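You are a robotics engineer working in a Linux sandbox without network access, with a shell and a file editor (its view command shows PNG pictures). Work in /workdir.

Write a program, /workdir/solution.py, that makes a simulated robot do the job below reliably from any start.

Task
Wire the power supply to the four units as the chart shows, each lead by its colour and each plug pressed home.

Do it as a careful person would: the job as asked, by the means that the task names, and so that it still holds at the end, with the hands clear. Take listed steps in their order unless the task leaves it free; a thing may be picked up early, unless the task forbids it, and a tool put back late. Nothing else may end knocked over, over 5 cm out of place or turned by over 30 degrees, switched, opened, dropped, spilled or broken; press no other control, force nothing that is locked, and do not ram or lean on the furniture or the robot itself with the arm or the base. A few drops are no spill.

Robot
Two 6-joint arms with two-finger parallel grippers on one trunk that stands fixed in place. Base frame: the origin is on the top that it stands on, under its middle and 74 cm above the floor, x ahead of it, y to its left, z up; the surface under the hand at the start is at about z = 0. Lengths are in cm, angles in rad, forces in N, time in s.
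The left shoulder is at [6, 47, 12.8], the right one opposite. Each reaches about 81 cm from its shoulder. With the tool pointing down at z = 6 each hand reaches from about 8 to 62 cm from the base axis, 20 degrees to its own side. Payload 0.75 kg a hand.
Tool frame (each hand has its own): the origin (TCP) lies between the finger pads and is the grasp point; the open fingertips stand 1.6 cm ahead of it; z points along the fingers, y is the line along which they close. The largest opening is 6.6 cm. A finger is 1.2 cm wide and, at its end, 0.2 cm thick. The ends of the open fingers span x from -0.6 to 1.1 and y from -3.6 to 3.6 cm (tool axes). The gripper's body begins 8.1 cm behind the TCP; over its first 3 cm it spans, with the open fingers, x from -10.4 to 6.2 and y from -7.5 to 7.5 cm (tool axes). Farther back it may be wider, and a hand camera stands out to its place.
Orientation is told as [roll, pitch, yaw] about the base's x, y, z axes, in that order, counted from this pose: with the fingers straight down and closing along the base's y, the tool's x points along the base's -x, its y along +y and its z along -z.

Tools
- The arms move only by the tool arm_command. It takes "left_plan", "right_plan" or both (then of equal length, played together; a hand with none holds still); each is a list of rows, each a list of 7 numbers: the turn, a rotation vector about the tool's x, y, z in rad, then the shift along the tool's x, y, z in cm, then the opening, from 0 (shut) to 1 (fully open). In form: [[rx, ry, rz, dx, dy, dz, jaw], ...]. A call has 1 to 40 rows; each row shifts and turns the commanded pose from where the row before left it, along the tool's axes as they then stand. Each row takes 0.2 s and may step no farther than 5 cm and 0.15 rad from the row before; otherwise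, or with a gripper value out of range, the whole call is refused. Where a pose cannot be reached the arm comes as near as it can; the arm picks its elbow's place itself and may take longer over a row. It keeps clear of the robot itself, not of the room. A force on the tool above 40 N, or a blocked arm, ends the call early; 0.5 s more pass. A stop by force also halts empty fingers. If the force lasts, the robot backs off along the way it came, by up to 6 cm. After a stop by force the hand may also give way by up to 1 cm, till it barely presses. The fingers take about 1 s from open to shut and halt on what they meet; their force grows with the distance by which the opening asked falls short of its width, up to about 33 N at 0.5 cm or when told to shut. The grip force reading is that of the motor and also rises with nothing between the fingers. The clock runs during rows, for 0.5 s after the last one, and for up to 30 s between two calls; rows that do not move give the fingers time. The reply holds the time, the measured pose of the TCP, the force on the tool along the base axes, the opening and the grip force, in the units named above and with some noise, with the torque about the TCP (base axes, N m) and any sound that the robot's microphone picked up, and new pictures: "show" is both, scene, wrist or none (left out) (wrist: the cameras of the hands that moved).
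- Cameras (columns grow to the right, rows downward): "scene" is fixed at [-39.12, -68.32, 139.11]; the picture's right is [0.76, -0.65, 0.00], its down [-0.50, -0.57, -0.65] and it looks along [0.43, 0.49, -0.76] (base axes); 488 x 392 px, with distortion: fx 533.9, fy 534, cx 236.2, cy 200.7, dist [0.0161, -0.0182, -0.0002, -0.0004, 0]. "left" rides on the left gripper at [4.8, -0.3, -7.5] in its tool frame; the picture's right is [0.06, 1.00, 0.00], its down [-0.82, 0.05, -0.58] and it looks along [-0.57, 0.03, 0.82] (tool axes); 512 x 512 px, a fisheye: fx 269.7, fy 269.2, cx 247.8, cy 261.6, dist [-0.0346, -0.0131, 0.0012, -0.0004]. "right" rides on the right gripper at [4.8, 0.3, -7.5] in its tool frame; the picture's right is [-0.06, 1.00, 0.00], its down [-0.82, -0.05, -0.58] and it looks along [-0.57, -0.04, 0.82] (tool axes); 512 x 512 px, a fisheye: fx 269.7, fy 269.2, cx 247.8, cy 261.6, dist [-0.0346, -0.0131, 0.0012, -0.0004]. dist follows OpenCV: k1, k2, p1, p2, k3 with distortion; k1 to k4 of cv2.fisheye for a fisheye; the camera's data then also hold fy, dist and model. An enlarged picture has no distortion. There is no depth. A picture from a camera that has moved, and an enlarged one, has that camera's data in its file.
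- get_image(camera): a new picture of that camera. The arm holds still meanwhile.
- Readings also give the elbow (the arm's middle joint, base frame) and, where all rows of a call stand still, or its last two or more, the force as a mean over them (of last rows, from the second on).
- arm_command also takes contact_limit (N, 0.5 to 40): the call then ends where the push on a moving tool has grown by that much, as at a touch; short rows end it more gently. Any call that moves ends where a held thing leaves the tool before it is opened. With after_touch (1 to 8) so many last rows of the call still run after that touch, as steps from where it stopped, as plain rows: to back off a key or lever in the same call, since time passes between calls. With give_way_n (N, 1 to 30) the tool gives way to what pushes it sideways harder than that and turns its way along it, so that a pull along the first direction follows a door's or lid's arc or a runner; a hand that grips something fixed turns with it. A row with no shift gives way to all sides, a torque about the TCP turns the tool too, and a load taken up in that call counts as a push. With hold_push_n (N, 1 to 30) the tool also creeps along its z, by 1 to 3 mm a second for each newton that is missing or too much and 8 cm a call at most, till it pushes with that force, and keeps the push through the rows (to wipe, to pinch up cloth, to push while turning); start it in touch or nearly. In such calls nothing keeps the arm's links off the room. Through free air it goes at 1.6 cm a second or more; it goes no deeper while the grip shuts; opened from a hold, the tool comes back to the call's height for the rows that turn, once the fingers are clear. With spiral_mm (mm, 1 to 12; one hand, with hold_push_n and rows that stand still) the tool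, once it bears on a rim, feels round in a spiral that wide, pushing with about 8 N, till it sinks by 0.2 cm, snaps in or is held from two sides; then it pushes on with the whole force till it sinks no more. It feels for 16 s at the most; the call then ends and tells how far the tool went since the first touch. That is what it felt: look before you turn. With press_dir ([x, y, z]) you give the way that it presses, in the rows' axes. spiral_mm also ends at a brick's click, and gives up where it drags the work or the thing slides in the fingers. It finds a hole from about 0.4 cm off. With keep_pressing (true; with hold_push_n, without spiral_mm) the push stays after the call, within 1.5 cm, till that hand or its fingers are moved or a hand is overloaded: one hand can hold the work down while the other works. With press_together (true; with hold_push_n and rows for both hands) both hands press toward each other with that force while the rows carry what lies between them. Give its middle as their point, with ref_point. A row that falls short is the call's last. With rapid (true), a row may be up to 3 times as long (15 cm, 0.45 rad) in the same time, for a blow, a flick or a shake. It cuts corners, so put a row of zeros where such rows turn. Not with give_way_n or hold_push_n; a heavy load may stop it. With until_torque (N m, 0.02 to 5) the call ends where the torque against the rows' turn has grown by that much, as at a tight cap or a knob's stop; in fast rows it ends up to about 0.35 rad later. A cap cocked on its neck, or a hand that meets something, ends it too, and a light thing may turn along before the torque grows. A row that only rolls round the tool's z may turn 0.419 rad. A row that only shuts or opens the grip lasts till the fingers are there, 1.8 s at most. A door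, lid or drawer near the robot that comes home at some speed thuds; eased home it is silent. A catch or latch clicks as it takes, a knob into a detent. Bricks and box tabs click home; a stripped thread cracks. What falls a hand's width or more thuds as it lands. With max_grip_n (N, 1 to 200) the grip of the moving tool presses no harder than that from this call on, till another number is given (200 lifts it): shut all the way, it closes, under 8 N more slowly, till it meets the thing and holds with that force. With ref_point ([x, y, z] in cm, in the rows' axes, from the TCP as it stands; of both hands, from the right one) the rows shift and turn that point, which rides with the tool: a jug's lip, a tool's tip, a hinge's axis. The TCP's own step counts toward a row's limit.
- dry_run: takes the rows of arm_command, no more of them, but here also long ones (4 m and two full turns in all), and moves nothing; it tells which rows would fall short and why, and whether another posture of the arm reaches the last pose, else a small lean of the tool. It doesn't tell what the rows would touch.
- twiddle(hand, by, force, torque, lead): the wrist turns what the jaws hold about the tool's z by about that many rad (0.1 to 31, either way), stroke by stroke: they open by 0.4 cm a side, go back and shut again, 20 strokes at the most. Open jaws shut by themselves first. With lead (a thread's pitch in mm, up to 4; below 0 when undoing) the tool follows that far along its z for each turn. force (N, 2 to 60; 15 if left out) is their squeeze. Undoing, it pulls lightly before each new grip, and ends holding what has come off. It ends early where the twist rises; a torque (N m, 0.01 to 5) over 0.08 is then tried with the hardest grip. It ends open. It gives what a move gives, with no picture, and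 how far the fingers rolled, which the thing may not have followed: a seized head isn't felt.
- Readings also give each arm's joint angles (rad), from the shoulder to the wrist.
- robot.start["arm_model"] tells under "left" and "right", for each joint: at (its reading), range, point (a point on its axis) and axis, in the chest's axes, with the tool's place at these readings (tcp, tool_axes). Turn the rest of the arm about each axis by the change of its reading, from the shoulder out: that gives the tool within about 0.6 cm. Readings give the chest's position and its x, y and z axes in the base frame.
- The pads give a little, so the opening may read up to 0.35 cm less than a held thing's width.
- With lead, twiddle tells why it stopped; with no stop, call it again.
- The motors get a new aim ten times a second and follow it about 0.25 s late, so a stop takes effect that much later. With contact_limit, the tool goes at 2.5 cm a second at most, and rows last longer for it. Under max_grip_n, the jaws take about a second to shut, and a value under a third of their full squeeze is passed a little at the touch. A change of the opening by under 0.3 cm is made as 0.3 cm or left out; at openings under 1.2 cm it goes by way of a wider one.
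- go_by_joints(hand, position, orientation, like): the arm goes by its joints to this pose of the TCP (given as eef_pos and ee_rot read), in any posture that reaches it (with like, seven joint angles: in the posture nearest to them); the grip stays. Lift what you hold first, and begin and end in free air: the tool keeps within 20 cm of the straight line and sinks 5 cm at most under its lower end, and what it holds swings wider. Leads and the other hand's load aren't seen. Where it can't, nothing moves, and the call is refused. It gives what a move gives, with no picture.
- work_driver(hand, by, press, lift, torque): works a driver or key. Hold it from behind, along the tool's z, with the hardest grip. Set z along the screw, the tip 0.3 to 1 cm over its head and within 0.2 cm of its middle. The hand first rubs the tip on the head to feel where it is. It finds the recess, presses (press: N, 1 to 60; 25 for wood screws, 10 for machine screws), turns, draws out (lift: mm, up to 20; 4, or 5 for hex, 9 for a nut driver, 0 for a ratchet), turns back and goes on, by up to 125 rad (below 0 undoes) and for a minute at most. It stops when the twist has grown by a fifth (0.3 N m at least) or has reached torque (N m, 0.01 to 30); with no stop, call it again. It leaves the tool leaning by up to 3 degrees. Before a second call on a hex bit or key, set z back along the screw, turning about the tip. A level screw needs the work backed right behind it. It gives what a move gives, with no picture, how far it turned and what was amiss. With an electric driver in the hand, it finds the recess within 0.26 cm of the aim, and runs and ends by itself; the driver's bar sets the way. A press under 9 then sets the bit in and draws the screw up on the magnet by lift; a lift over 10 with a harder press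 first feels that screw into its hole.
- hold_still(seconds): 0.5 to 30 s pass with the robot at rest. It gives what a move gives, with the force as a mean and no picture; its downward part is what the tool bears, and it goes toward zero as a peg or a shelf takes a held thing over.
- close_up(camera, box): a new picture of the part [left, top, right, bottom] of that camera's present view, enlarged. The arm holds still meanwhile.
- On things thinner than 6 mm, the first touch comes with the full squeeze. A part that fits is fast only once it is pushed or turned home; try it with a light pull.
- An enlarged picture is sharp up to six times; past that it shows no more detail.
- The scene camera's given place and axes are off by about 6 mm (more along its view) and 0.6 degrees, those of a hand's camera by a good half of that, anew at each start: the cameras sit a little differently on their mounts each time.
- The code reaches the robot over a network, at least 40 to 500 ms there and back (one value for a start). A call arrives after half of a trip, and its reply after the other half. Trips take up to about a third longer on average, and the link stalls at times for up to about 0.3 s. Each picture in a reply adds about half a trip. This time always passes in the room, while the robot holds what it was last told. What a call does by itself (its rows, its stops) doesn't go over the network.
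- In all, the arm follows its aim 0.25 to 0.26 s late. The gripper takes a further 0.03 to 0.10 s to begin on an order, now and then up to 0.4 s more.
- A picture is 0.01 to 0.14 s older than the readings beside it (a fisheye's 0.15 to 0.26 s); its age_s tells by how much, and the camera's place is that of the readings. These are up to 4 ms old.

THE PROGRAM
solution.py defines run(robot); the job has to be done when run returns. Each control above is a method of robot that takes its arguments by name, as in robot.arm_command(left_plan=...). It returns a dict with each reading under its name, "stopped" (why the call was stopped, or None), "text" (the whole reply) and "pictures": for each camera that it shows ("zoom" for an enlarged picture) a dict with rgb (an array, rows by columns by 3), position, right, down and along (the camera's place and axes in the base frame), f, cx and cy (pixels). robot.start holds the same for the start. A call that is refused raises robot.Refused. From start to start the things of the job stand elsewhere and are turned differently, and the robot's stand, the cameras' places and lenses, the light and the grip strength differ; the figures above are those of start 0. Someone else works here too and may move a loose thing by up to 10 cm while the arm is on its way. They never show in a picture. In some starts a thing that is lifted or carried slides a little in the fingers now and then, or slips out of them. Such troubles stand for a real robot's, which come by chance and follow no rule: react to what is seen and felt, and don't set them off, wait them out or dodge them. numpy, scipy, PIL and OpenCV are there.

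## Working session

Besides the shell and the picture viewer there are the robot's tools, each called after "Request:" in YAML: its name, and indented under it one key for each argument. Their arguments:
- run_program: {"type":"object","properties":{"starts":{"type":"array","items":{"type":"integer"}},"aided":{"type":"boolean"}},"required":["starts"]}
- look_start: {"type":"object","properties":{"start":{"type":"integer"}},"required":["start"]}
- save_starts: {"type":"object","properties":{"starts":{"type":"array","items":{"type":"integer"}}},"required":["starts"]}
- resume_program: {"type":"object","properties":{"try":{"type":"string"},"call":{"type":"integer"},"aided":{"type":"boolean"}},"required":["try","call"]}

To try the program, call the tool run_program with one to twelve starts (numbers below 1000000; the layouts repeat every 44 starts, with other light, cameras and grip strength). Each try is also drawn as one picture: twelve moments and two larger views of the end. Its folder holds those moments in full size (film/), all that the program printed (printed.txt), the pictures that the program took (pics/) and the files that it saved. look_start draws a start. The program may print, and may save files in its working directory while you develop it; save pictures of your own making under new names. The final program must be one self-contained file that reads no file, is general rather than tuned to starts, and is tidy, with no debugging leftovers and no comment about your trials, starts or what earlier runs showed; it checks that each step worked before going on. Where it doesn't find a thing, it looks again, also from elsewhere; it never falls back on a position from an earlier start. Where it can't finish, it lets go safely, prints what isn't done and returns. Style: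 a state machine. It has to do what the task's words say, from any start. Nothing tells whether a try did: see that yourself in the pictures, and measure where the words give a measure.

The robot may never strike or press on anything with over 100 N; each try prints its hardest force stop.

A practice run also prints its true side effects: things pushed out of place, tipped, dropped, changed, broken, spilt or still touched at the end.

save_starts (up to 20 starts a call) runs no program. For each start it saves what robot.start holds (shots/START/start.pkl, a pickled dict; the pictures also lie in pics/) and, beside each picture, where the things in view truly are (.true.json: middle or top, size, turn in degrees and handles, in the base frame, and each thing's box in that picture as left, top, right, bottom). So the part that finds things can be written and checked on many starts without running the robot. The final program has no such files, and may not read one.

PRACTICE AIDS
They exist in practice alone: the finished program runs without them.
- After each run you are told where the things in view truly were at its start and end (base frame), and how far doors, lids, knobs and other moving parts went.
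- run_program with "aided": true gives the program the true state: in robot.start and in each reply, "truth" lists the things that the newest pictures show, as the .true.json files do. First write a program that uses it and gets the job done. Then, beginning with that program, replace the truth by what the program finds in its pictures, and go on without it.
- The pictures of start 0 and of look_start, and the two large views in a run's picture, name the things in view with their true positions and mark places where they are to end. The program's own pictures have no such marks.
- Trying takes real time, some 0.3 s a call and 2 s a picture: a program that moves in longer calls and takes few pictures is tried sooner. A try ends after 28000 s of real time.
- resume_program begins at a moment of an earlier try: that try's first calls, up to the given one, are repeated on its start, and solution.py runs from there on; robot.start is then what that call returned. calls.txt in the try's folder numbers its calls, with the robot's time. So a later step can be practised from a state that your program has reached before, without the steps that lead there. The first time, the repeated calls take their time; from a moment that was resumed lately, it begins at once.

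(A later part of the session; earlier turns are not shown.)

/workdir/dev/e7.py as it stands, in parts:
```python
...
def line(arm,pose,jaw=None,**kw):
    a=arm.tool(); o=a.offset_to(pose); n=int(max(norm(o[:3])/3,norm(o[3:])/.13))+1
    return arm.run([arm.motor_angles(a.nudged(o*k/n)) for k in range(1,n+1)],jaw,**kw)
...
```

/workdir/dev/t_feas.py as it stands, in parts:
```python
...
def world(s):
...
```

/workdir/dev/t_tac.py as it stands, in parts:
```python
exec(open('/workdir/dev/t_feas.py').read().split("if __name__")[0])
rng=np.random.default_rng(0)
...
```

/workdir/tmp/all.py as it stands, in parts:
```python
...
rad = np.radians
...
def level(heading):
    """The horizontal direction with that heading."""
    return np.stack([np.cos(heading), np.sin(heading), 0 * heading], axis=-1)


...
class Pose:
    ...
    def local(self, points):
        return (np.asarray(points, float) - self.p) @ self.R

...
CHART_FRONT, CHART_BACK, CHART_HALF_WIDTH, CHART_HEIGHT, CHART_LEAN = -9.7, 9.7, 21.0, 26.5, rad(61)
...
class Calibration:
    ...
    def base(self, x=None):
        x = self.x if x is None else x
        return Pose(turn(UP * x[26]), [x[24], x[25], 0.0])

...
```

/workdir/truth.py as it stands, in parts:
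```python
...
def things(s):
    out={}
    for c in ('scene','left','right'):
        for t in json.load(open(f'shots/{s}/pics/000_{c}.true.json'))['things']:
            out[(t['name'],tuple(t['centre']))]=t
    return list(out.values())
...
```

```bash
cd /workdir && cat dev/hook.py dev/trace.py dev/brief.sh dev/edit.py dev/pics.py dev/load.py dev/t_feas.py
```

```text
import pickle, time as _time
np.set_printoptions(precision=2, suppress=True, linewidth=170)
LOG = []
def say(*a):
    with open('say.txt', 'a') as f: print(f'[{len(LOG)}]', *a, file=f)
class Logged:
    def __init__(s, robot):
        s._r = robot; s.start = robot.start; s.Refused = robot.Refused; s.truth = robot.start.get('truth', []); s.first = s._pack(robot.start)
    def _pack(s, rep):
        rep = dict(rep)
        rep['pictures'] = {c: dict(p, rgb=cv2.imencode('.png', p['rgb'])[1]) for c, p in rep.get('pictures', {}).items()}
        return rep
    def __getattr__(s, name):
        def call(**kw):
            rep = getattr(s._r, name)(**kw)
            if rep.get('truth'): s.truth = rep['truth']
            LOG.append((name, kw, s._pack(rep)))
            return rep
        return call
    def save(s): pickle.dump((s.first, LOG), open('log.pkl', 'wb'))
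    def things(s, name): return [t for t in s.truth if t['name'] == name]
def extra(rep): return [l for l in rep['text'].split('\n') if not l.startswith(('left_', 'right_', 'chest', 't:', 'left joints', 'right joints'))]


# dev tracing
STOP = dict(seated=99, state=None, calls=10**9)
class Halt(BaseException): pass
def _wrap(cls, name, after=None, before=None):
    f = getattr(cls, name)
    def g(self, *a, **k):
        if before: before(self, *a, **k)
        r = f(self, *a, **k)
        if after: after(self, r, *a, **k)
        return r
    setattr(cls, name, g)
def P(pl): return f'{pl.centre} ax{pl.axis} s{pl.score:.2f}'
def tr(job, colour=None):
    c = colour or job.colour
    return 'TRUE ' + ' '.join(f"{t['centre']} y{t['yaw']:.0f} t{t['tilt']}" for t in job.cell.robot.things(f'{c} plug')) if job.cell.robot.truth else ''
def snapshot(job, name):
    robot = job.cell.robot; reply = job.cell.reply
    job.cell.robot = None; job.cell.reply = {k: v for k, v in reply.items() if k != 'pictures'}
    keep = dict(calls=len(LOG) + OFFSET[0], state=name, x=job.calibration.x.copy(), cov=job.calibration.cov.copy(), wiring=job.wiring, colour=job.colour,
                chart=None if job.room.chart is None else (job.room.chart.R, job.room.chart.p), seated=dict(job.room.seated),
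                loose={c: [(p.centre, p.axis, p.score) for p in v] for c, v in job.room.loose.items()}, hints=copy.deepcopy(job.hints), unchecked=list(job.unchecked), confirmed=set(job.confirmed), side=job.arm and job.arm.side,
                aims={s: (a.aim.R, a.aim.p, a.aim_is_sure, a.jaw) for s, a in job.cell.arms.items()})
    job.cell.robot, job.cell.reply = robot, reply
    SNAPS.append(keep)
SNAPS = []; OFFSET = [0]; T0 = _time.time()
def _state(name):
    def before(job):
        say(f"== {name} {job.colour} t={job.cell.reply['t']:.0f} wall={_time.time()-T0:.0f}")
        if name == 'choose_lead': snapshot(job, name)
        if name == STOP['state'] or name == 'choose_lead' and len(job.confirmed) >= STOP['seated'] or len(LOG) > STOP['calls']: raise Halt
    f = getattr(Job, name)
    def g(job):
        before(job)
        try: return f(job)
        except Exception as e:
            say('!! SETBACK', name, e, extra(job.cell.reply)); raise
    setattr(Job, name, g)
for _s in State: _state(_s.name.lower())
_wrap(Job, 'calibrate', lambda j, r: say('cal', np.degrees(j.calibration.x[:6]), j.calibration.x[6:9], np.degrees(j.calibration.x[12:18]), j.calibration.x[18:21], j.calibration.x[24:], [round(j.calibration.doubt(s), 2) for s in SIDES]))
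_wrap(Job, 'read_chart', lambda j, r: say('chart', j.room.chart.p, j.wiring))
_wrap(Cell, 'look', lambda c, v, arm: say('look', arm.side, 'marks', v.marks, 'tool', arm.tool().p, 'resid', (arm.reckoning(v)(c.room.socket(5)) - c.room.socket(5))))
_wrap(Job, '_note_plugs', lambda j, r, views: [say('  note', c, [P(p) for p in j.room.loose[c]], len(r[c]), tr(j, c)) for c in HUES if j.room.loose[c] or c == j.colour])
_wrap(Job, 'make_plan', lambda j, r: say('plan', j.plan.side, round(np.degrees(j.plan.grasp.angle)), f'cost {j.plan.cost:.1f}', j.plan.plug.centre, j.plan.spot.centre if j.plan.socket is None else SOCKET_NAMES[j.plan.socket]))
_wrap(Job, '_sight_loose', lambda j, r, *a, **k: say('  loose', P(r), 'inhand', j.arm.tool().local(r.centre), 'F', j.arm.push(), tr(j)))
_wrap(Job, 'pick', lambda j, r: say('  picked', j.arm.opening(), P(j.arm.held)))
_wrap(Job, '_take_sight', lambda j, r: say('  held', P(j.arm.held), f'change {r:.2f}', 'world', P(j.arm.plug()), 'tip', j.arm.plug().tip - j.mouth, tr(j)))
_wrap(Job, '_sight_seated', lambda j, r, v: say('  seated', SOCKET_NAMES[j.number], r and f'{P(r)} gap {r.at(BODY_FRONT)[2] - TOP:.2f}', f'dist {norm(v.pose.p - j.room.socket(j.number)):.0f}', tr(j)))
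_wrap(Job, 'carry', lambda j, r: say('  landing', j.hints[j.colour]))
CUR = {}
_wrap(Job, '_peck', lambda j, r, s: (say(f'  pecked {s[2] - r:.2f}'), CUR.clear()), lambda j, s: CUR.update(socket=s))
_wrap(Job, 'press', lambda j, r: CUR.clear(), lambda j: CUR.update(socket=j.mouth))
_wrap(Job, 'recover', None, lambda j: CUR.clear())
_wrap(Arm, 'bear_down', None, lambda a, o, f, l: say('   bear', f, o.p))
_wrap(Arm, 'nudge', lambda a, r, sh, *x, **k: CUR and say('    nudge', np.array(sh, float), 'tip', a.plug().tip - CUR['socket'], 'F', np.array(a.cell.reply[a.side + '_contact_force']), a.opening()))
_wrap(Arm, 'relax', lambda a, r: say('    relax', extra(a.cell.reply), a.tool().p, np.array(a.cell.reply[a.side + '_contact_force'])))
_wrap(Arm, 'grip', lambda a, r, o: say('    grip', o, a.opening(), a.tool().p))

def restore(robot, folder, calls):
    first, _ = pickle.load(open(f'/workdir/runs/{folder}/log.pkl', 'rb'))
    snap = [s for s in pickle.load(open(f'/workdir/runs/{folder}/snaps.pkl', 'rb')) if s['calls'] == calls][0]
    first['pictures'] = {c: dict(p, rgb=cv2.imdecode(p['rgb'], 1)) for c, p in first['pictures'].items()}
    robot.first = robot._pack(first); robot.start = first; job = Job(robot); OFFSET[0] = calls
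    job.cell.reply = robot.hold_still(seconds=.5)
    job.calibration.x, job.calibration.cov, job.wiring, job.hints = snap['x'], snap['cov'], snap['wiring'], snap['hints']
    job.room.chart = Pose(*snap['chart']); job.room.seated.update(snap['seated'])
    for c, v in snap['loose'].items(): job.room.loose[c] = [Plug(*p) for p in v]
    for s, (R, p, sure, jaw) in snap['aims'].items():
        a = job.cell.arms[s]; a.aim, a.aim_is_sure, a.jaw = Pose(R, p), sure, jaw
    job.arm = job.cell.arms[snap['side']]; job.base_found = job.surveyed = True; job.calibrated = set(SIDES)
    job.unchecked, job.confirmed = snap.get('unchecked', []), snap.get('confirmed', set())
    job.find_base = lambda: State.CHOOSE_LEAD
    return job
RESUME = None
def run(robot):
    robot = Logged(robot)
    try: (restore(robot, *RESUME) if RESUME else Job(robot)).run()
    except Halt: pass
    except Exception:
        import traceback; say(traceback.format_exc()); raise
    finally:
        robot.save(); pickle.dump(SNAPS, open('snaps.pkl', 'wb')); say('snaps', [(s['calls'], len(s['seated'])) for s in SNAPS], f'wall {_time.time()-T0:.0f}')
#!/bin/bash
# brief trace of a run
grep -E "plan (left|right)|SETBACK|landing|pecked|seated|picked|== regrip|Error|Trace" /workdir/runs/$1/say.txt | sed -e "s/\['stops so far[^]]*\]//" | cut -c1-${2:-190}
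def sub(path, old, new):
    path='/workdir/'+path; s=open(path).read(); assert s.count(old)==1,(path,old[:60],s.count(old)); open(path,'w').write(s.replace(old,new))
def between(path, start, end, new):
    """replace from start up to (not including) end"""
    path='/workdir/'+path; s=open(path).read(); assert s.count(start)==1,(path,start,s.count(start))
    i=s.index(start); j=len(s) if end is None else s.index(end,i+1); open(path,'w').write(s[:i]+new+s[j:])
# python dev/pics.py run cols size idx...   -> tmp/m.png of the pictures of these calls (1-based)
exec(open('/workdir/dev/load.py').read())
d=pickle.load(open(f'/workdir/runs/{sys.argv[1]}/log.pkl','rb'))[1]; ims=[]
for i in map(int,sys.argv[4:]):
    for c,p in d[i-1][2]['pictures'].items():
        im=cv2.imdecode(p['rgb'],1)[...,::-1].copy(); im=cv2.resize(im,(int(sys.argv[3]),)*2,interpolation=cv2.INTER_AREA)
        cv2.putText(im,f'{i} {c}',(4,16),0,.55,(255,255,255),2); ims.append(im)
cols=int(sys.argv[2])
while len(ims)%cols: ims.append(0*ims[0])
cv2.imwrite('/workdir/tmp/m.png',np.vstack([np.hstack(ims[i:i+cols]) for i in range(0,len(ims),cols)]))
import glob,pickle,sys,json,time
sys.path.insert(0,'/workdir')
exec(compile(''.join(open(f).read() for f in sorted(glob.glob('/workdir/src/*.py'))),'/workdir/tmp/all.py','exec'))
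open('/workdir/tmp/all.py','w').write(''.join(open(f).read() for f in sorted(glob.glob('/workdir/src/*.py'))))
from mont import mont
np.set_printoptions(precision=2,suppress=True,linewidth=170)
def read_pose(r,h): return Pose(Rotation.from_euler('xyz',r[h+'_ee_rot']).as_matrix()@FINGERS_DOWN,r[h+'_eef_pos'])
def truth(rep,name): return [t for t in rep.get('truth',[]) if t['name']==name]
def base_pose(t): return Pose(turn(UP*rad(t['yaw'])),[*t['centre'][:2],0])
def load_run(f):
    d=pickle.load(open(f'/workdir/runs/{f}/log.pkl','rb'))
    def unpack(r):
        r=dict(r); r['pictures']={c:dict(p,rgb=cv2.imdecode(p['rgb'],1) if p['rgb'].ndim<3 else p['rgb']) for c,p in r.get('pictures',{}).items()}; return r
    if isinstance(d,tuple): return unpack(d[0]),[(n,kw,unpack(r)) for n,kw,r in d[1]]
    return unpack(d[0][1]),[(t,{},unpack(r)) for t,r in d[1:]]
class Fake:
    def __init__(s,start): s.start=start
def draw_plug(view,plug,im=None,colour=None):
    im=view.rgb[...,::-1].copy() if im is None else im
    if colour: im[np.abs(view.colour_depth(colour))<.5]=(255,0,255)
    pts,_,tr=plug_outline(plug.centre[None],plug.axis[None],view.pose.p)
    for p,t,s in zip(view.pixels(pts[0]),tr[0],view.shows(pts[0])): cv2.circle(im,tuple(np.round(p*16).astype(int).tolist()),20,(0,255,0) if t and s else (0,0,255),-1,cv2.LINE_AA,4)
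    for a in (PIN_TIP,RELIEF_END): cv2.circle(im,tuple(np.round(view.pixels(plug.at(a))*16).astype(int).tolist()),30,(255,255,0),-1,cv2.LINE_AA,4)
    return im
def replay_views(f,cell,side='left',learn=True):
    """views of a logged run: list of (index, view, truth, tool)"""
    first,log=load_run(f); out=[]; a=cell.arms[side]; last=None
    for i,(n,kw,r) in enumerate(log):
        if side+'_eef_pos' in r: cell.reply=r
        for c,p in r['pictures'].items():
            if c==side:
                v=cell._hand_view(a,p); v.marks=cell._sight_base(a,v); last=v
            elif c=='zoom' and kw.get('camera')==side:
                v=View(p,cell.calibration.mount(side),a.opening(),last.light); v.pose=last.pose; v.marks=last.marks
            else: continue
            out.append((i+1,v,r.get('truth',[]),a.tool()))
    return out
exec(open('/workdir/dev/load.py').read())
from truth import things
WIRING={'yellow':[2,7],'blue':[1,4],'green':[3,5],'red':[0,6]}
def world(s):
    st=pickle.load(open(f'/workdir/shots/{s}/start.pkl','rb')); cell=Cell(Fake(st)); T=things(s)
    by=lambda n:[t for t in T if t['name']==n]
    if by('machine base'): base=base_pose(by('machine base')[0])
    else:
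        h=base_pose(by('probe holder')[0]); base=h@Pose(p=[-45.4,1.15,0])
    cell.calibration.place_base(base,.1)
    cell.room.chart=base_pose(by('wiring chart')[0]) if by('wiring chart') else base@Pose(p=[0,24,0])
    for c in HUES: cell.room.loose[c]=[Plug(t['centre'],level(rad(t['yaw']+90))) for t in by(c+' plug')]
    return cell
if __name__=='__main__':
  for s in map(int,sys.argv[1:]):
    cell=world(s); room=cell.room; t0=time.time()
    print('start',s,cell.calibration.x[24:])
    for c,socks in WIRING.items():
        out=[]
        for side,arm in cell.arms.items():
            g=[[ (int(round(np.degrees(x.angle))),round(x.cost,1)) for x in arm.planner.grasps(pl,SEATING_ANGLES)] for pl in room.loose[c]]
            seat={SOCKET_NAMES[n]:[round(float(arm.planner.seatings(n,lying_grasp(a)[1])[0].min()),1) for a in SEATING_ANGLES] for n in socks}
            print('  ',c,side,[' '.join(f'{a}:{k}' for a,k in x) for x in g],seat)
        for n in socks: room.seated[n]=c
        room.loose[c]=[]
    print(time.time()-t0)
```

View /workdir/start0/pics/000_scene.png

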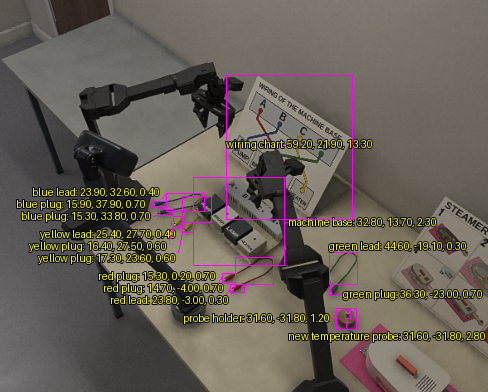

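```bash
cd /workdir && ls runs/019_start0 runs/019_start0/film shots/0 shots/0/pics; cat truth.py; python - <<'E'
import json,glob
for f in sorted(glob.glob('shots/0/pics/*.true.json')):
    print(f); 
    d=json.load(open(f))
    for t in (d if isinstance(d,list) else d.get('things',d)): print('  ',t)
E
```

```text
runs/019_start0:
calls.txt
film
film.png
log.pkl
pics
printed.txt
say.txt
snaps.pkl
solution.py

runs/019_start0/film:
00_0s.png
01_32s.png
02_63s.png
03_92s.png
04_126s.png
05_161s.png
06_216s.png
07_271s.png
08_336s.png
09_424s.png
10_529s.png
11_627s.png

shots/0:
pics
start.pkl

shots/0/pics:
000_left.json
000_left.png
000_left.true.json
000_right.json
000_right.png
000_right.true.json
000_scene.json
000_scene.png
000_scene.true.json
import json,pickle,glob,numpy as np
def things(s):
    out={}
    for c in ('scene','left','right'):
        for t in json.load(open(f'shots/{s}/pics/000_{c}.true.json'))['things']:
            out[(t['name'],tuple(t['centre']))]=t
    return list(out.values())
if __name__=='__main__':
    import sys
    for s in map(int,sys.argv[1:]):
        T=things(s); st=pickle.load(open(f'shots/{s}/start.pkl','rb'))
        print(s, 'L',st['left_eef_pos'],'R',st['right_eef_pos'], 'sh',st['arm_model']['left']['point'][1],st['arm_model']['right']['point'][1],st['chest position'])
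        print('   ',' | '.join(f"{t['name'].split()[0][:5]} {t['centre']} {t['yaw']}" for t in T if t['name'] in('machine base','wiring chart','probe holder')), [t['name'] for t in T if 'plug' not in t['name'] and 'lead' not in t['name']][4:])
        print('   ',' | '.join(f"{t['name'][0]} {t['centre'][0]},{t['centre'][1]},{t['centre'][2]} {t['yaw']:.0f} {t['tilt']}" for t in T if 'plug' in t['name']))
shots/0/pics/000_left.true.json
   {'name': 'red lead', 'centre': [23.8, -3.0, 0.3], 'corners': [[16.9, -4.3, 0.7], [28.8, -4.8, 0.2], [29.1, -1.9, 0.2], [17.5, -0.1, 0.7]], 'top_z': 0.7, 'box': [8, 22, 90, 127]}
   {'name': 'red plug', 'centre': [15.3, 0.2, 0.7], 'size': [1.3, 1.3, 4.6], 'yaw': 83.0, 'tilt': 90, 'foot_top_z': [0.0, 1.3], 'box': [53, 10, 89, 46]}
   {'name': 'red plug', 'centre': [14.7, -4.0, 0.7], 'size': [1.3, 1.3, 4.6], 'yaw': 83.0, 'tilt': 90, 'foot_top_z': [0.0, 1.3], 'box': [37, 20, 67, 51]}
   {'name': 'blue lead', 'centre': [23.9, 32.6, 0.4], 'corners': [[17.3, 32.9, 0.7], [28.0, 29.4, 0.4], [29.1, 32.4, 0.2], [18.0, 37.1, 0.7]], 'top_z': 0.7, 'box': [248, 21, 339, 107]}
   {'name': 'blue plug', 'centre': [15.9, 37.9, 0.7], 'size': [1.3, 1.3, 4.6], 'yaw': 68.0, 'tilt': 90, 'foot_top_z': [0.0, 1.3], 'box': [312, 10, 350, 41]}
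   {'name': 'blue plug', 'centre': [15.3, 33.8, 0.7], 'size': [1.3, 1.3, 4.6], 'yaw': 67.0, 'tilt': 89, 'foot_top_z': [-0.1, 1.4], 'box': [284, 0, 317, 28]}
   {'name': 'yellow lead', 'centre': [25.4, 27.7, 0.4], 'corners': [[18.5, 28.1, 0.6], [19.5, 24.0, 0.6], [31.0, 27.8, 0.4], [30.2, 30.2, 0.6]], 'top_z': 0.7, 'box': [207, 24, 263, 112]}
   {'name': 'yellow plug', 'centre': [16.4, 27.5, 0.6], 'size': [1.3, 1.3, 4.6], 'yaw': 105.0, 'tilt': 90, 'foot_top_z': [-0.1, 1.4], 'box': [241, -2, 255, 25]}
   {'name': 'yellow plug', 'centre': [17.3, 23.6, 0.6], 'size': [1.3, 1.3, 4.6], 'yaw': 103.0, 'tilt': 90, 'foot_top_z': [-0.1, 1.4], 'box': [207, 1, 225, 29]}
   {'name': 'green lead', 'centre': [44.6, -19.1, 0.3], 'corners': [[37.6, -18.5, 0.7], [38.4, -22.6, 0.7], [50.3, -19.4, 0.2], [49.6, -16.7, 0.2]], 'top_z': 0.7, 'box': [-20, 147, 25, 223]}
   {'name': 'green plug', 'centre': [35.4, -18.9, 0.7], 'size': [1.3, 1.3, 4.6], 'yaw': 102.0, 'tilt': 90, 'foot_top_z': [0.0, 1.3], 'box': [-12, 132, 8, 165]}
   {'name': 'green plug', 'centre': [36.3, -23.0, 0.7], 'size': [1.3, 1.3, 4.6], 'yaw': 102.0, 'tilt': 90, 'foot_top_z': [0.0, 1.3], 'box': [-20, 138, -1, 171]}
   {'name': 'machine base', 'centre': [32.8, 13.7, 2.3], 'size': [28.4, 19.6, 4.6], 'yaw': -90.0, 'tilt': 0, 'foot_top_z': [0.0, 4.6], 'box': [10, 25, 244, 213]}
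   {'name': 'wiring chart', 'centre': [59.2, 21.9, 13.3], 'size': [42.0, 19.3, 26.5], 'yaw': -89.0, 'tilt': 0, 'foot_top_z': [0.0, 26.5], 'box': [29, 211, 322, 448]}
   {'name': 'new temperature probe', 'centre': [31.6, -31.8, 2.8], 'size': [1.2, 1.2, 4.7], 'yaw': -90.0, 'tilt': 0, 'foot_top_z': [0.4, 5.1]}
   {'name': 'probe holder', 'centre': [31.6, -31.8, 1.2], 'size': [5.4, 5.4, 2.4], 'yaw': -90.0, 'tilt': 0, 'foot_top_z': [0.0, 2.4]}
shots/0/pics/000_right.true.json
   {'name': 'red lead', 'centre': [23.8, -3.0, 0.3], 'corners': [[16.9, -4.3, 0.7], [28.8, -4.8, 0.2], [29.1, -1.9, 0.2], [17.5, -0.1, 0.7]], 'top_z': 0.7, 'box': [200, 48, 256, 156]}
   {'name': 'red plug', 'centre': [15.3, 0.2, 0.7], 'size': [1.3, 1.3, 4.6], 'yaw': 83.0, 'tilt': 90, 'foot_top_z': [0.0, 1.3], 'box': [247, 15, 261, 50]}
   {'name': 'red plug', 'centre': [14.7, -4.0, 0.7], 'size': [1.3, 1.3, 4.6], 'yaw': 83.0, 'tilt': 90, 'foot_top_z': [0.0, 1.3], 'box': [202, 14, 222, 50]}
   {'name': 'blue lead', 'centre': [23.9, 32.6, 0.4], 'corners': [[17.3, 32.9, 0.7], [28.0, 29.4, 0.4], [29.1, 32.4, 0.2], [18.0, 37.1, 0.7]], 'top_z': 0.7, 'box': [437, 70, 520, 187]}
   {'name': 'blue plug', 'centre': [15.9, 37.9, 0.7], 'size': [1.3, 1.3, 4.6], 'yaw': 68.0, 'tilt': 90, 'foot_top_z': [0.0, 1.3], 'box': [481, 80, 506, 115]}
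   {'name': 'blue plug', 'centre': [15.3, 33.8, 0.7], 'size': [1.3, 1.3, 4.6], 'yaw': 67.0, 'tilt': 89, 'foot_top_z': [-0.1, 1.4], 'box': [460, 58, 503, 111]}
   {'name': 'yellow lead', 'centre': [25.4, 27.7, 0.4], 'corners': [[18.5, 28.1, 0.6], [19.5, 24.0, 0.6], [31.0, 27.8, 0.4], [30.2, 30.2, 0.6]], 'top_z': 0.7, 'box': [429, 77, 489, 178]}
   {'name': 'yellow plug', 'centre': [16.4, 27.5, 0.6], 'size': [1.3, 1.3, 4.6], 'yaw': 105.0, 'tilt': 90, 'foot_top_z': [-0.1, 1.4], 'box': [441, 55, 474, 101]}
   {'name': 'yellow plug', 'centre': [17.3, 23.6, 0.6], 'size': [1.3, 1.3, 4.6], 'yaw': 103.0, 'tilt': 90, 'foot_top_z': [-0.1, 1.4], 'box': [422, 53, 455, 98]}
   {'name': 'green lead', 'centre': [44.6, -19.1, 0.3], 'corners': [[37.6, -18.5, 0.7], [38.4, -22.6, 0.7], [50.3, -19.4, 0.2], [49.6, -16.7, 0.2]], 'top_z': 0.7, 'box': [102, 231, 130, 248]}
   {'name': 'green plug', 'centre': [35.4, -18.9, 0.7], 'size': [1.3, 1.3, 4.6], 'yaw': 102.0, 'tilt': 90, 'foot_top_z': [0.0, 1.3], 'box': [107, 199, 128, 232]}
   {'name': 'green plug', 'centre': [36.3, -23.0, 0.7], 'size': [1.3, 1.3, 4.6], 'yaw': 102.0, 'tilt': 90, 'foot_top_z': [0.0, 1.3], 'box': [85, 209, 106, 241]}
   {'name': 'machine base', 'centre': [32.8, 13.7, 2.3], 'size': [28.4, 19.6, 4.6], 'yaw': -90.0, 'tilt': 0, 'foot_top_z': [0.0, 4.6], 'box': [251, 75, 491, 264]}
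   {'name': 'wiring chart', 'centre': [59.2, 21.9, 13.3], 'size': [42.0, 19.3, 26.5], 'yaw': -89.0, 'tilt': 0, 'foot_top_z': [0.0, 26.5], 'box': [266, 278, 492, 492]}
   {'name': 'new temperature probe', 'centre': [31.6, -31.8, 2.8], 'size': [1.2, 1.2, 4.7], 'yaw': -90.0, 'tilt': 0, 'foot_top_z': [0.4, 5.1], 'box': [26, 207, 41, 223]}
   {'name': 'probe holder', 'centre': [31.6, -31.8, 1.2], 'size': [5.4, 5.4, 2.4], 'yaw': -90.0, 'tilt': 0, 'foot_top_z': [0.0, 2.4], 'box': [26, 183, 62, 227]}
shots/0/pics/000_scene.true.json
   {'name': 'red lead', 'centre': [23.8, -3.0, 0.3], 'corners': [[16.9, -4.3, 0.7], [28.8, -4.8, 0.2], [29.1, -1.9, 0.2], [17.5, -0.1, 0.7]], 'top_z': 0.7, 'box': [235, 257, 273, 284]}
   {'name': 'red plug', 'centre': [15.3, 0.2, 0.7], 'size': [1.3, 1.3, 4.6], 'yaw': 83.0, 'tilt': 90, 'foot_top_z': [0.0, 1.3], 'box': [222, 273, 235, 282]}
   {'name': 'red plug', 'centre': [14.7, -4.0, 0.7], 'size': [1.3, 1.3, 4.6], 'yaw': 83.0, 'tilt': 90, 'foot_top_z': [0.0, 1.3], 'box': [230, 284, 244, 292]}
   {'name': 'blue lead', 'centre': [23.9, 32.6, 0.4], 'corners': [[17.3, 32.9, 0.7], [28.0, 29.4, 0.4], [29.1, 32.4, 0.2], [18.0, 37.1, 0.7]], 'top_z': 0.7, 'box': [166, 193, 204, 211]}
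   {'name': 'blue plug', 'centre': [15.9, 37.9, 0.7], 'size': [1.3, 1.3, 4.6], 'yaw': 68.0, 'tilt': 90, 'foot_top_z': [0.0, 1.3], 'box': [152, 201, 166, 206]}
   {'name': 'blue plug', 'centre': [15.3, 33.8, 0.7], 'size': [1.3, 1.3, 4.6], 'yaw': 67.0, 'tilt': 89, 'foot_top_z': [-0.1, 1.4], 'box': [157, 209, 172, 215]}
   {'name': 'yellow lead', 'centre': [25.4, 27.7, 0.4], 'corners': [[18.5, 28.1, 0.6], [19.5, 24.0, 0.6], [31.0, 27.8, 0.4], [30.2, 30.2, 0.6]], 'top_z': 0.7, 'box': [182, 196, 211, 222]}
   {'name': 'yellow plug', 'centre': [16.4, 27.5, 0.6], 'size': [1.3, 1.3, 4.6], 'yaw': 105.0, 'tilt': 90, 'foot_top_z': [-0.1, 1.4], 'box': [173, 216, 183, 226]}
   {'name': 'yellow plug', 'centre': [17.3, 23.6, 0.6], 'size': [1.3, 1.3, 4.6], 'yaw': 103.0, 'tilt': 90, 'foot_top_z': [-0.1, 1.4], 'box': [182, 222, 193, 232]}
   {'name': 'green lead', 'centre': [44.6, -19.1, 0.3], 'corners': [[37.6, -18.5, 0.7], [38.4, -22.6, 0.7], [50.3, -19.4, 0.2], [49.6, -16.7, 0.2]], 'top_z': 0.7, 'box': [329, 252, 357, 284]}
   {'name': 'green plug', 'centre': [35.4, -18.9, 0.7], 'size': [1.3, 1.3, 4.6], 'yaw': 102.0, 'tilt': 90, 'foot_top_z': [0.0, 1.3]}
   {'name': 'green plug', 'centre': [36.3, -23.0, 0.7], 'size': [1.3, 1.3, 4.6], 'yaw': 102.0, 'tilt': 90, 'foot_top_z': [0.0, 1.3], 'box': [330, 284, 339, 295]}
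   {'name': 'machine base', 'centre': [32.8, 13.7, 2.3], 'size': [28.4, 19.6, 4.6], 'yaw': -90.0, 'tilt': 0, 'foot_top_z': [0.0, 4.6], 'box': [193, 177, 284, 265]}
   {'name': 'wiring chart', 'centre': [59.2, 21.9, 13.3], 'size': [42.0, 19.3, 26.5], 'yaw': -89.0, 'tilt': 0, 'foot_top_z': [0.0, 26.5], 'box': [226, 75, 352, 219]}
   {'name': 'new temperature probe', 'centre': [31.6, -31.8, 2.8], 'size': [1.2, 1.2, 4.7], 'yaw': -90.0, 'tilt': 0, 'foot_top_z': [0.4, 5.1], 'box': [345, 310, 350, 318]}
   {'name': 'probe holder', 'centre': [31.6, -31.8, 1.2], 'size': [5.4, 5.4, 2.4], 'yaw': -90.0, 'tilt': 0, 'foot_top_z': [0.0, 2.4], 'box': [336, 308, 356, 329]}
```

```bash
cd /workdir && cat > dev/layouts.py <<'E'
exec(open('/workdir/dev/t_feas.py').read().split("if __name__")[0])
ims=[]
COL={'red':(0,0,220),'blue':(220,80,0),'yellow':(0,190,220),'green':(0,160,0)}
for s in range(20):
    cell=world(s); B=cell.calibration.base(); T=things(s)
    im=np.full((260,420,3),255,np.uint8)
    def px(p):
        l=B.local(np.array(p,float)); return (int(210+l[0]*4.2),int(110-l[1]*4.2))
    def lp(x,y): return (int(210+x*4.2),int(110-y*4.2))
    cv2.rectangle(im,lp(-14.2,-9.8),lp(14.2,9.8),(120,120,120),1)
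    for x,y,r,h in cell.room.stands: cv2.circle(im,px([x,y,0]),int(r*4.2),(0,0,0),1)
    ch=cell.room.chart; cv2.line(im,px(ch([-21,CHART_FRONT,0])),px(ch([21,CHART_FRONT,0])),(100,0,100),2)
    for t in T:
        c=t['name'].split()[0]
        if t['name'].endswith('lead'): cv2.polylines(im,[np.array([px(p) for p in t['corners']])],True,COL[c],1)
        elif t['name'].endswith(' plug') and c in COL:
            a=level(rad(t['yaw']+90)); cv2.line(im,px(t['centre']-2.2*a),px(t['centre']+2.2*a),COL[c],4)
        elif t['name'] not in('machine base','wiring chart'): cv2.circle(im,px(t['centre']),int(max(t.get('size',[2])[:2])*2.1),(180,180,180),1)
    cv2.putText(im,str(s),(4,18),0,.6,(0,0,0),2); cv2.rectangle(im,(0,0),(419,259),(0,0,0),1); ims.append(im)
cv2.imwrite('tmp/m.png',np.vstack([np.hstack(ims[i:i+4]) for i in range(0,20,4)]))
E
python dev/layouts.py
```

```text
(no output)
```

View /workdir/tmp/m.png

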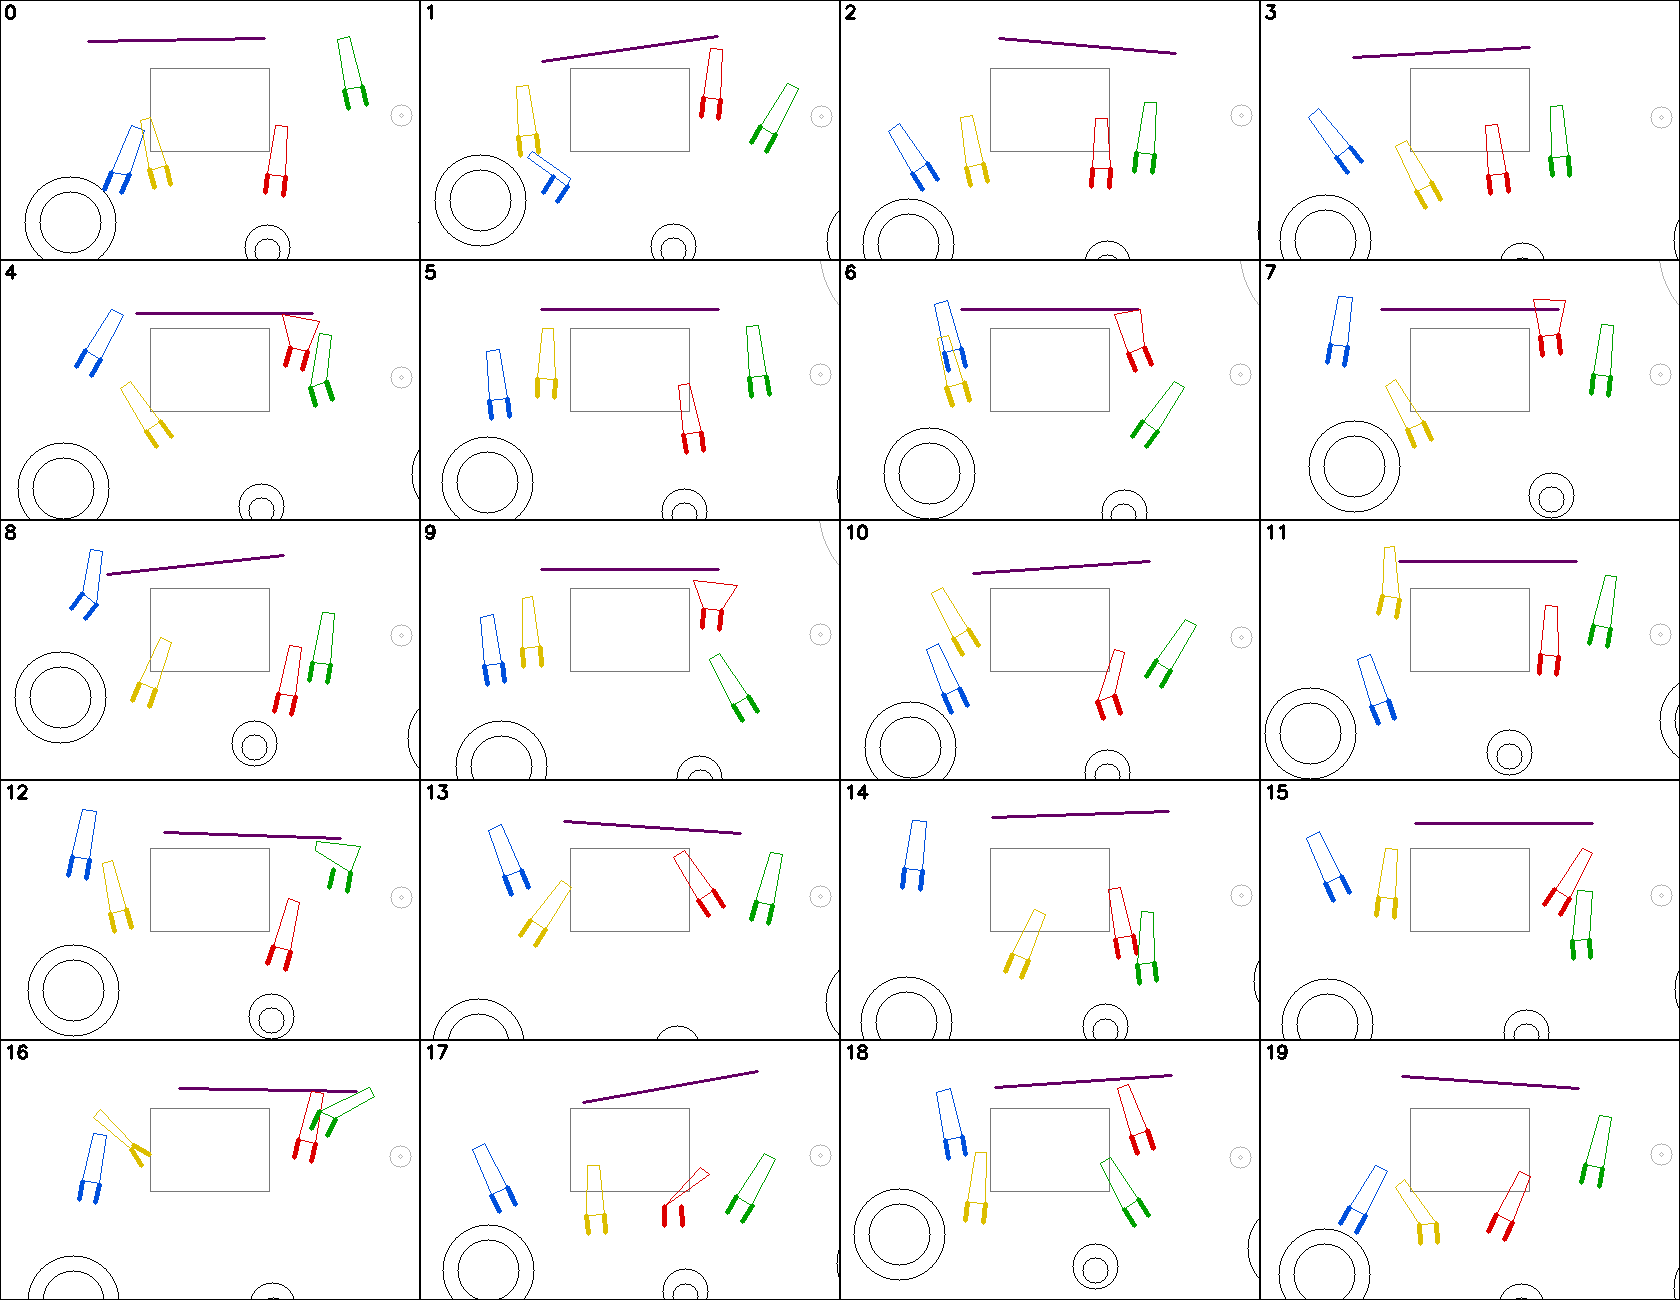

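```bash
cd /workdir && dev/brief.sh 018_start3 | head -50; echo; dev/brief.sh 019_start2 | head -60
```

```text
[36] plan left 52 cost 6.2 [15.73 24.1   0.71] HEATER
[47]   picked 1.16 [0.11 0.06 1.27] ax[0.83 0.   0.55] s0.97
[50]   landing [array([43.89, -8.28,  0.  ])]
[65]   pecked 0.37
[77]   seated HEATER [33.08  2.53  6.  ] ax[-0.12  0.08 -0.99] s0.92 gap 0.07 dist 16 TRUE [32.8, 2.6, 6.0] y57 t0 [47.2, -9.4, 1.1] y-159 t65
[85]   seated HEATER [32.87  2.74  5.85] ax[ 0.   -0.07 -1.  ] s0.96 gap -0.09 dist 25 TRUE [32.8, 2.6, 6.0] y57 t0 [47.2, -9.4, 1.1] y-159 t65
[89] plan right 52 cost 4.0 [47.44 -9.29  1.02] C
[100]   picked 1.16 [0.18 0.03 1.21] ax[0.77 0.   0.64] s0.97
[101]   landing [array([47.44, -9.29,  1.02])]
[112]   pecked 0.52
[135]   seated C [42.34  9.39  5.99] ax[ 0.01 -0.12 -0.99] s0.97 gap 0.06 dist 16 TRUE [32.8, 2.7, 6.0] y58 t0 [42.2, 9.2, 6.0] y-150 t0

[34] plan left 44 cost 6.3 [21.58 32.29  0.73] HEATER
[45]   picked 1.13 [-0.06  0.08  1.36] ax[ 0.71 -0.    0.7 ] s0.97
[48]   landing [array([18.77, 10.29,  0.  ])]
[58]   pecked 0.49
[70]   seated HEATER [32.16  2.42  5.94] ax[ 0.07  0.07 -1.  ] s0.97 gap 0.00 dist 17 TRUE [32.4, 2.5, 6.0] y-48 t0 [19.9, 1.0, 0.7] y58 t85
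[74] !! SETBACK make_plan the yellow plug is out of the hands' reach []
[78] !! SETBACK make_plan the yellow plug is out of the hands' reach []
[85] !! SETBACK make_plan the yellow plug is out of the hands' reach []
[92]   seated HEATER [32.2   2.41  5.91] ax[ 0.03  0.06 -1.  ] s0.96 gap -0.04 dist 24 TRUE [32.4, 2.5, 6.0] y-48 t0 [19.9, 1.0, 0.7] y58 t85
[96] !! SETBACK make_plan the yellow plug is out of the hands' reach []
[103]   seated HEATER [32.22  2.42  5.91] ax[-0.01  0.06 -1.  ] s0.97 gap -0.03 dist 25 TRUE [32.4, 2.5, 6.0] y-48 t0 [19.9, 1.0, 0.7] y58 t85
[107] plan left 52 cost 4.8 [22.81 40.74  0.79] PUMP
[118]   picked 1.15 [0.04 0.07 1.51] ax[ 0.81 -0.    0.58] s0.97
[121]   landing [array([43.77, 33.21,  0.  ])]
[134]   pecked 0.48
[147]   seated PUMP [33.   22.28  5.95] ax[-0.14 -0.01 -0.99] s0.91 gap 0.02 dist 17 TRUE [46.1, 32.3, 1.3] y-17 t62 [33.0, 22.3, 6.0] y91 t0
[151] plan left 52 cost 2.5 [45.76 32.3   1.24] B
[165]   picked 1.15 [-0.06  0.26  0.83] ax[0.76 0.01 0.65] s0.97
[166]   landing [array([45.76, 32.3 ,  1.24])]
[177]   pecked 0.38
[188]   seated B [42.12 15.46  6.  ] ax[-0.06 -0.05 -1.  ] s0.97 gap 0.06 dist 17 TRUE [42.2, 15.4, 6.0] y-59 t0 [33.0, 22.3, 6.0] y90 t0
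[200]   seated HEATER [32.15  2.53  6.02] ax[ 0. -0. -1.] s0.77 gap 0.07 dist 25 TRUE [32.4, 2.5, 6.0] y-48 t0 [19.9, 1.0, 0.7] y58 t85
[204] plan right 52 cost 7.6 [ 23.16 -11.74   0.9 ] D
[215]   picked 1.13 [0.06 0.01 1.56] ax[ 0.82 -0.01  0.57] s0.97
[218]   landing [array([30.66, -8.72,  0.  ])]
[228]   pecked 0.78
[240]   seated D [41.45  2.36  5.95] ax[ 0.06 -0.12 -0.99] s0.92 gap 0.02 dist 17 TRUE [30.1, 1.6, 5.3] y141 t90 [41.8, 2.2, 6.0] y-153 t0
[252] plan right 105 cost 9.4 [30.    1.72  5.24] [ 28.91 -10.47   0.64]
[261] !! SETBACK pick the green plug lies too close to something []
[268] plan right 105 cost 9.7 [30.02  1.8   5.22] [ 28.89 -10.47   0.64]
[270] !! SETBACK pick the green plug lies too close to something []
[274] plan right 105 cost 10.0 [30.03  1.84  5.18] [ 28.88 -10.46   0.64]
[278] !! SETBACK pick the green plug lies too close to something []
[285] plan right 105 cost 9.8 [30.    1.82  5.21] [ 28.88 -10.45   0.64]
[287] !! SETBACK pick the green plug lies too close to something []
[291] plan left 64 cost 9.6 [20.05 -1.33  0.57] A
[309]   picked 1.15 [0.03 0.13 1.48] ax[ 0.91 -0.01  0.41] s0.96
[310] !! SETBACK carry the left arm was stopped 
[326]   seated HEATER [27.77  5.73  6.11] ax[-0.01  0.   -1.  ] s0.96 gap 0.17 dist 22 TRUE [27.9, 5.7, 6.0] y-60 t0 [21.1, 4.5, 1.1] y17 t66
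[328]   seated D [37.    3.42  5.9 ] ax[-0.09  0.02 -1.  ] s0.97 gap -0.04 dist 28 TRUE [25.3, 5.6, 5.3] y131 t90 [37.0, 3.4, 6.0] y-165 t0
[335]   seated D [36.98  3.42  5.89] ax[-0.03  0.01 -1.  ] s0.97 gap -0.06 dist 24 TRUE [25.3, 5.6, 5.3] y131 t90 [37.0, 3.4, 6.0] y-165 t0
[342]   seated D [36.96  3.46  5.88] ax[-0.04 -0.   -1.  ] s0.97 gap -0.07 dist 24 TRUE [25.3, 5.6, 5.3] y131 t90 [37.0, 3.4, 6.0] y-165 t0
[349]   seated D [36.98  3.42  5.9 ] ax[-0.03  0.02 -1.  ] s0.97 gap -0.04 dist 24 TRUE [25.3, 5.6, 5.3] y131 t90 [37.0, 3.4, 6.0] y-165 t0
[356]   seated D [37.    3.41  5.86] ax[-0.04  0.01 -1.  ] s0.97 gap -0.09 dist 24 TRUE [25.3, 5.6, 5.3] y131 t90 [37.0, 3.4, 6.0] y-165 t0
[360] plan left 90 cost 10.2 [20.96  4.47  1.22] [18.77 21.24  0.64]
[370] !! SETBACK pick the fingers did not close on the yellow plug alone 
[380]   seated HEATER [27.89  5.71  5.92] ax[-0.09  0.01 -1.  ] s0.96 gap -0.02 dist 24 TRUE [27.9, 5.7, 6.0] y-60 t0 [21.1, 4.5, 1.1] y20 t66
[383]   seated D [36.96  3.5   5.87] ax[-0.05 -0.   -1.  ] s0.96 gap -0.07 dist 25 TRUE [25.3, 5.6, 5.3] y131 t90 [37.0, 3.4, 6.0] y-165 t0
[389]   seated D None dist 25 TRUE [25.3, 5.6, 5.3] y131 t90 [37.0, 3.4, 6.0] y-165 t0
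[392]   seated D [36.92  3.34  5.82] ax[-0.    0.02 -1.  ] s0.68 gap -0.12 dist 24 TRUE [25.3, 5.6, 5.3] y131 t90 [37.0, 3.4, 6.0] y-165 t0
[399]   seated D [36.92  3.29  5.69] ax[-0.05  0.02 -1.  ] s0.96 gap -0.25 dist 25 TRUE [25.3, 5.6, 5.3] y131 t90 [37.0, 3.4, 6.0] y-165 t0
[406]   seated D [36.92  3.37  6.  ] ax[-0.  0. -1.] s0.71 gap 0.05 dist 25 TRUE [25.3, 5.6, 5.3] y131 t90 [37.0, 3.4, 6.0] y-165 t0
[413]   seated D [36.96  3.33  5.72] ax[-0.06  0.02 -1.  ] s0.97 gap -0.22 dist 24 TRUE [25.3, 5.6, 5.3] y131 t90 [37.0, 3.4, 6.0] y-165 t0
[420]   seated D [36.9   3.4   5.99] ax[-0. -0. -1.] s0.61 gap 0.04 dist 24 TRUE [25.3, 5.6, 5.3] y131 t90 [37.0, 3.4, 6.0] y-165 t0
[424] plan right 105 cost 10.2 [25.14  5.58  5.25] [30.88 -7.    0.64]
[434] !! SETBACK pick the green plug lies too close to something 
[445]   seated D [36.9   3.39  5.92] ax[-0.    0.02 -1.  ] s0.63 gap -0.02 dist 24 TRUE [25.3, 5.6, 5.3] y131 t90 [37.0, 3.4, 6.0] y-165 t0
[449] plan right 105 cost 10.6 [25.14  5.61  5.21] [30.87 -6.98  0.64]
[470]   picked 1.15 [0.29 0.18 1.04] ax[ 0.97  0.   -0.26] s0.92
[482]   seated HEATER None dist 22 TRUE [28.0, 5.8, 6.0] y-59 t2 [17.2, 4.1, 0.8] y65 t86
```

```bash
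cd /workdir && python - <<'E'
import cv2,numpy as np
ims=[]
for s,c in ((2,'right'),(3,'right'),(17,'right'),(17,'left'),(0,'left'),(19,'right')):
    im=cv2.imread(f'shots/{s}/pics/000_{c}.png'); im=np.clip(im*(220/np.percentile(im,95)),0,255).astype(np.uint8); cv2.putText(im,f'{s} {c}',(4,500),0,.6,(255,255,255),2); ims.append(im)
cv2.imwrite('tmp/m.png',np.vstack([np.hstack(ims[:3]),np.hstack(ims[3:])]))
E
```

```text
(no output)
```

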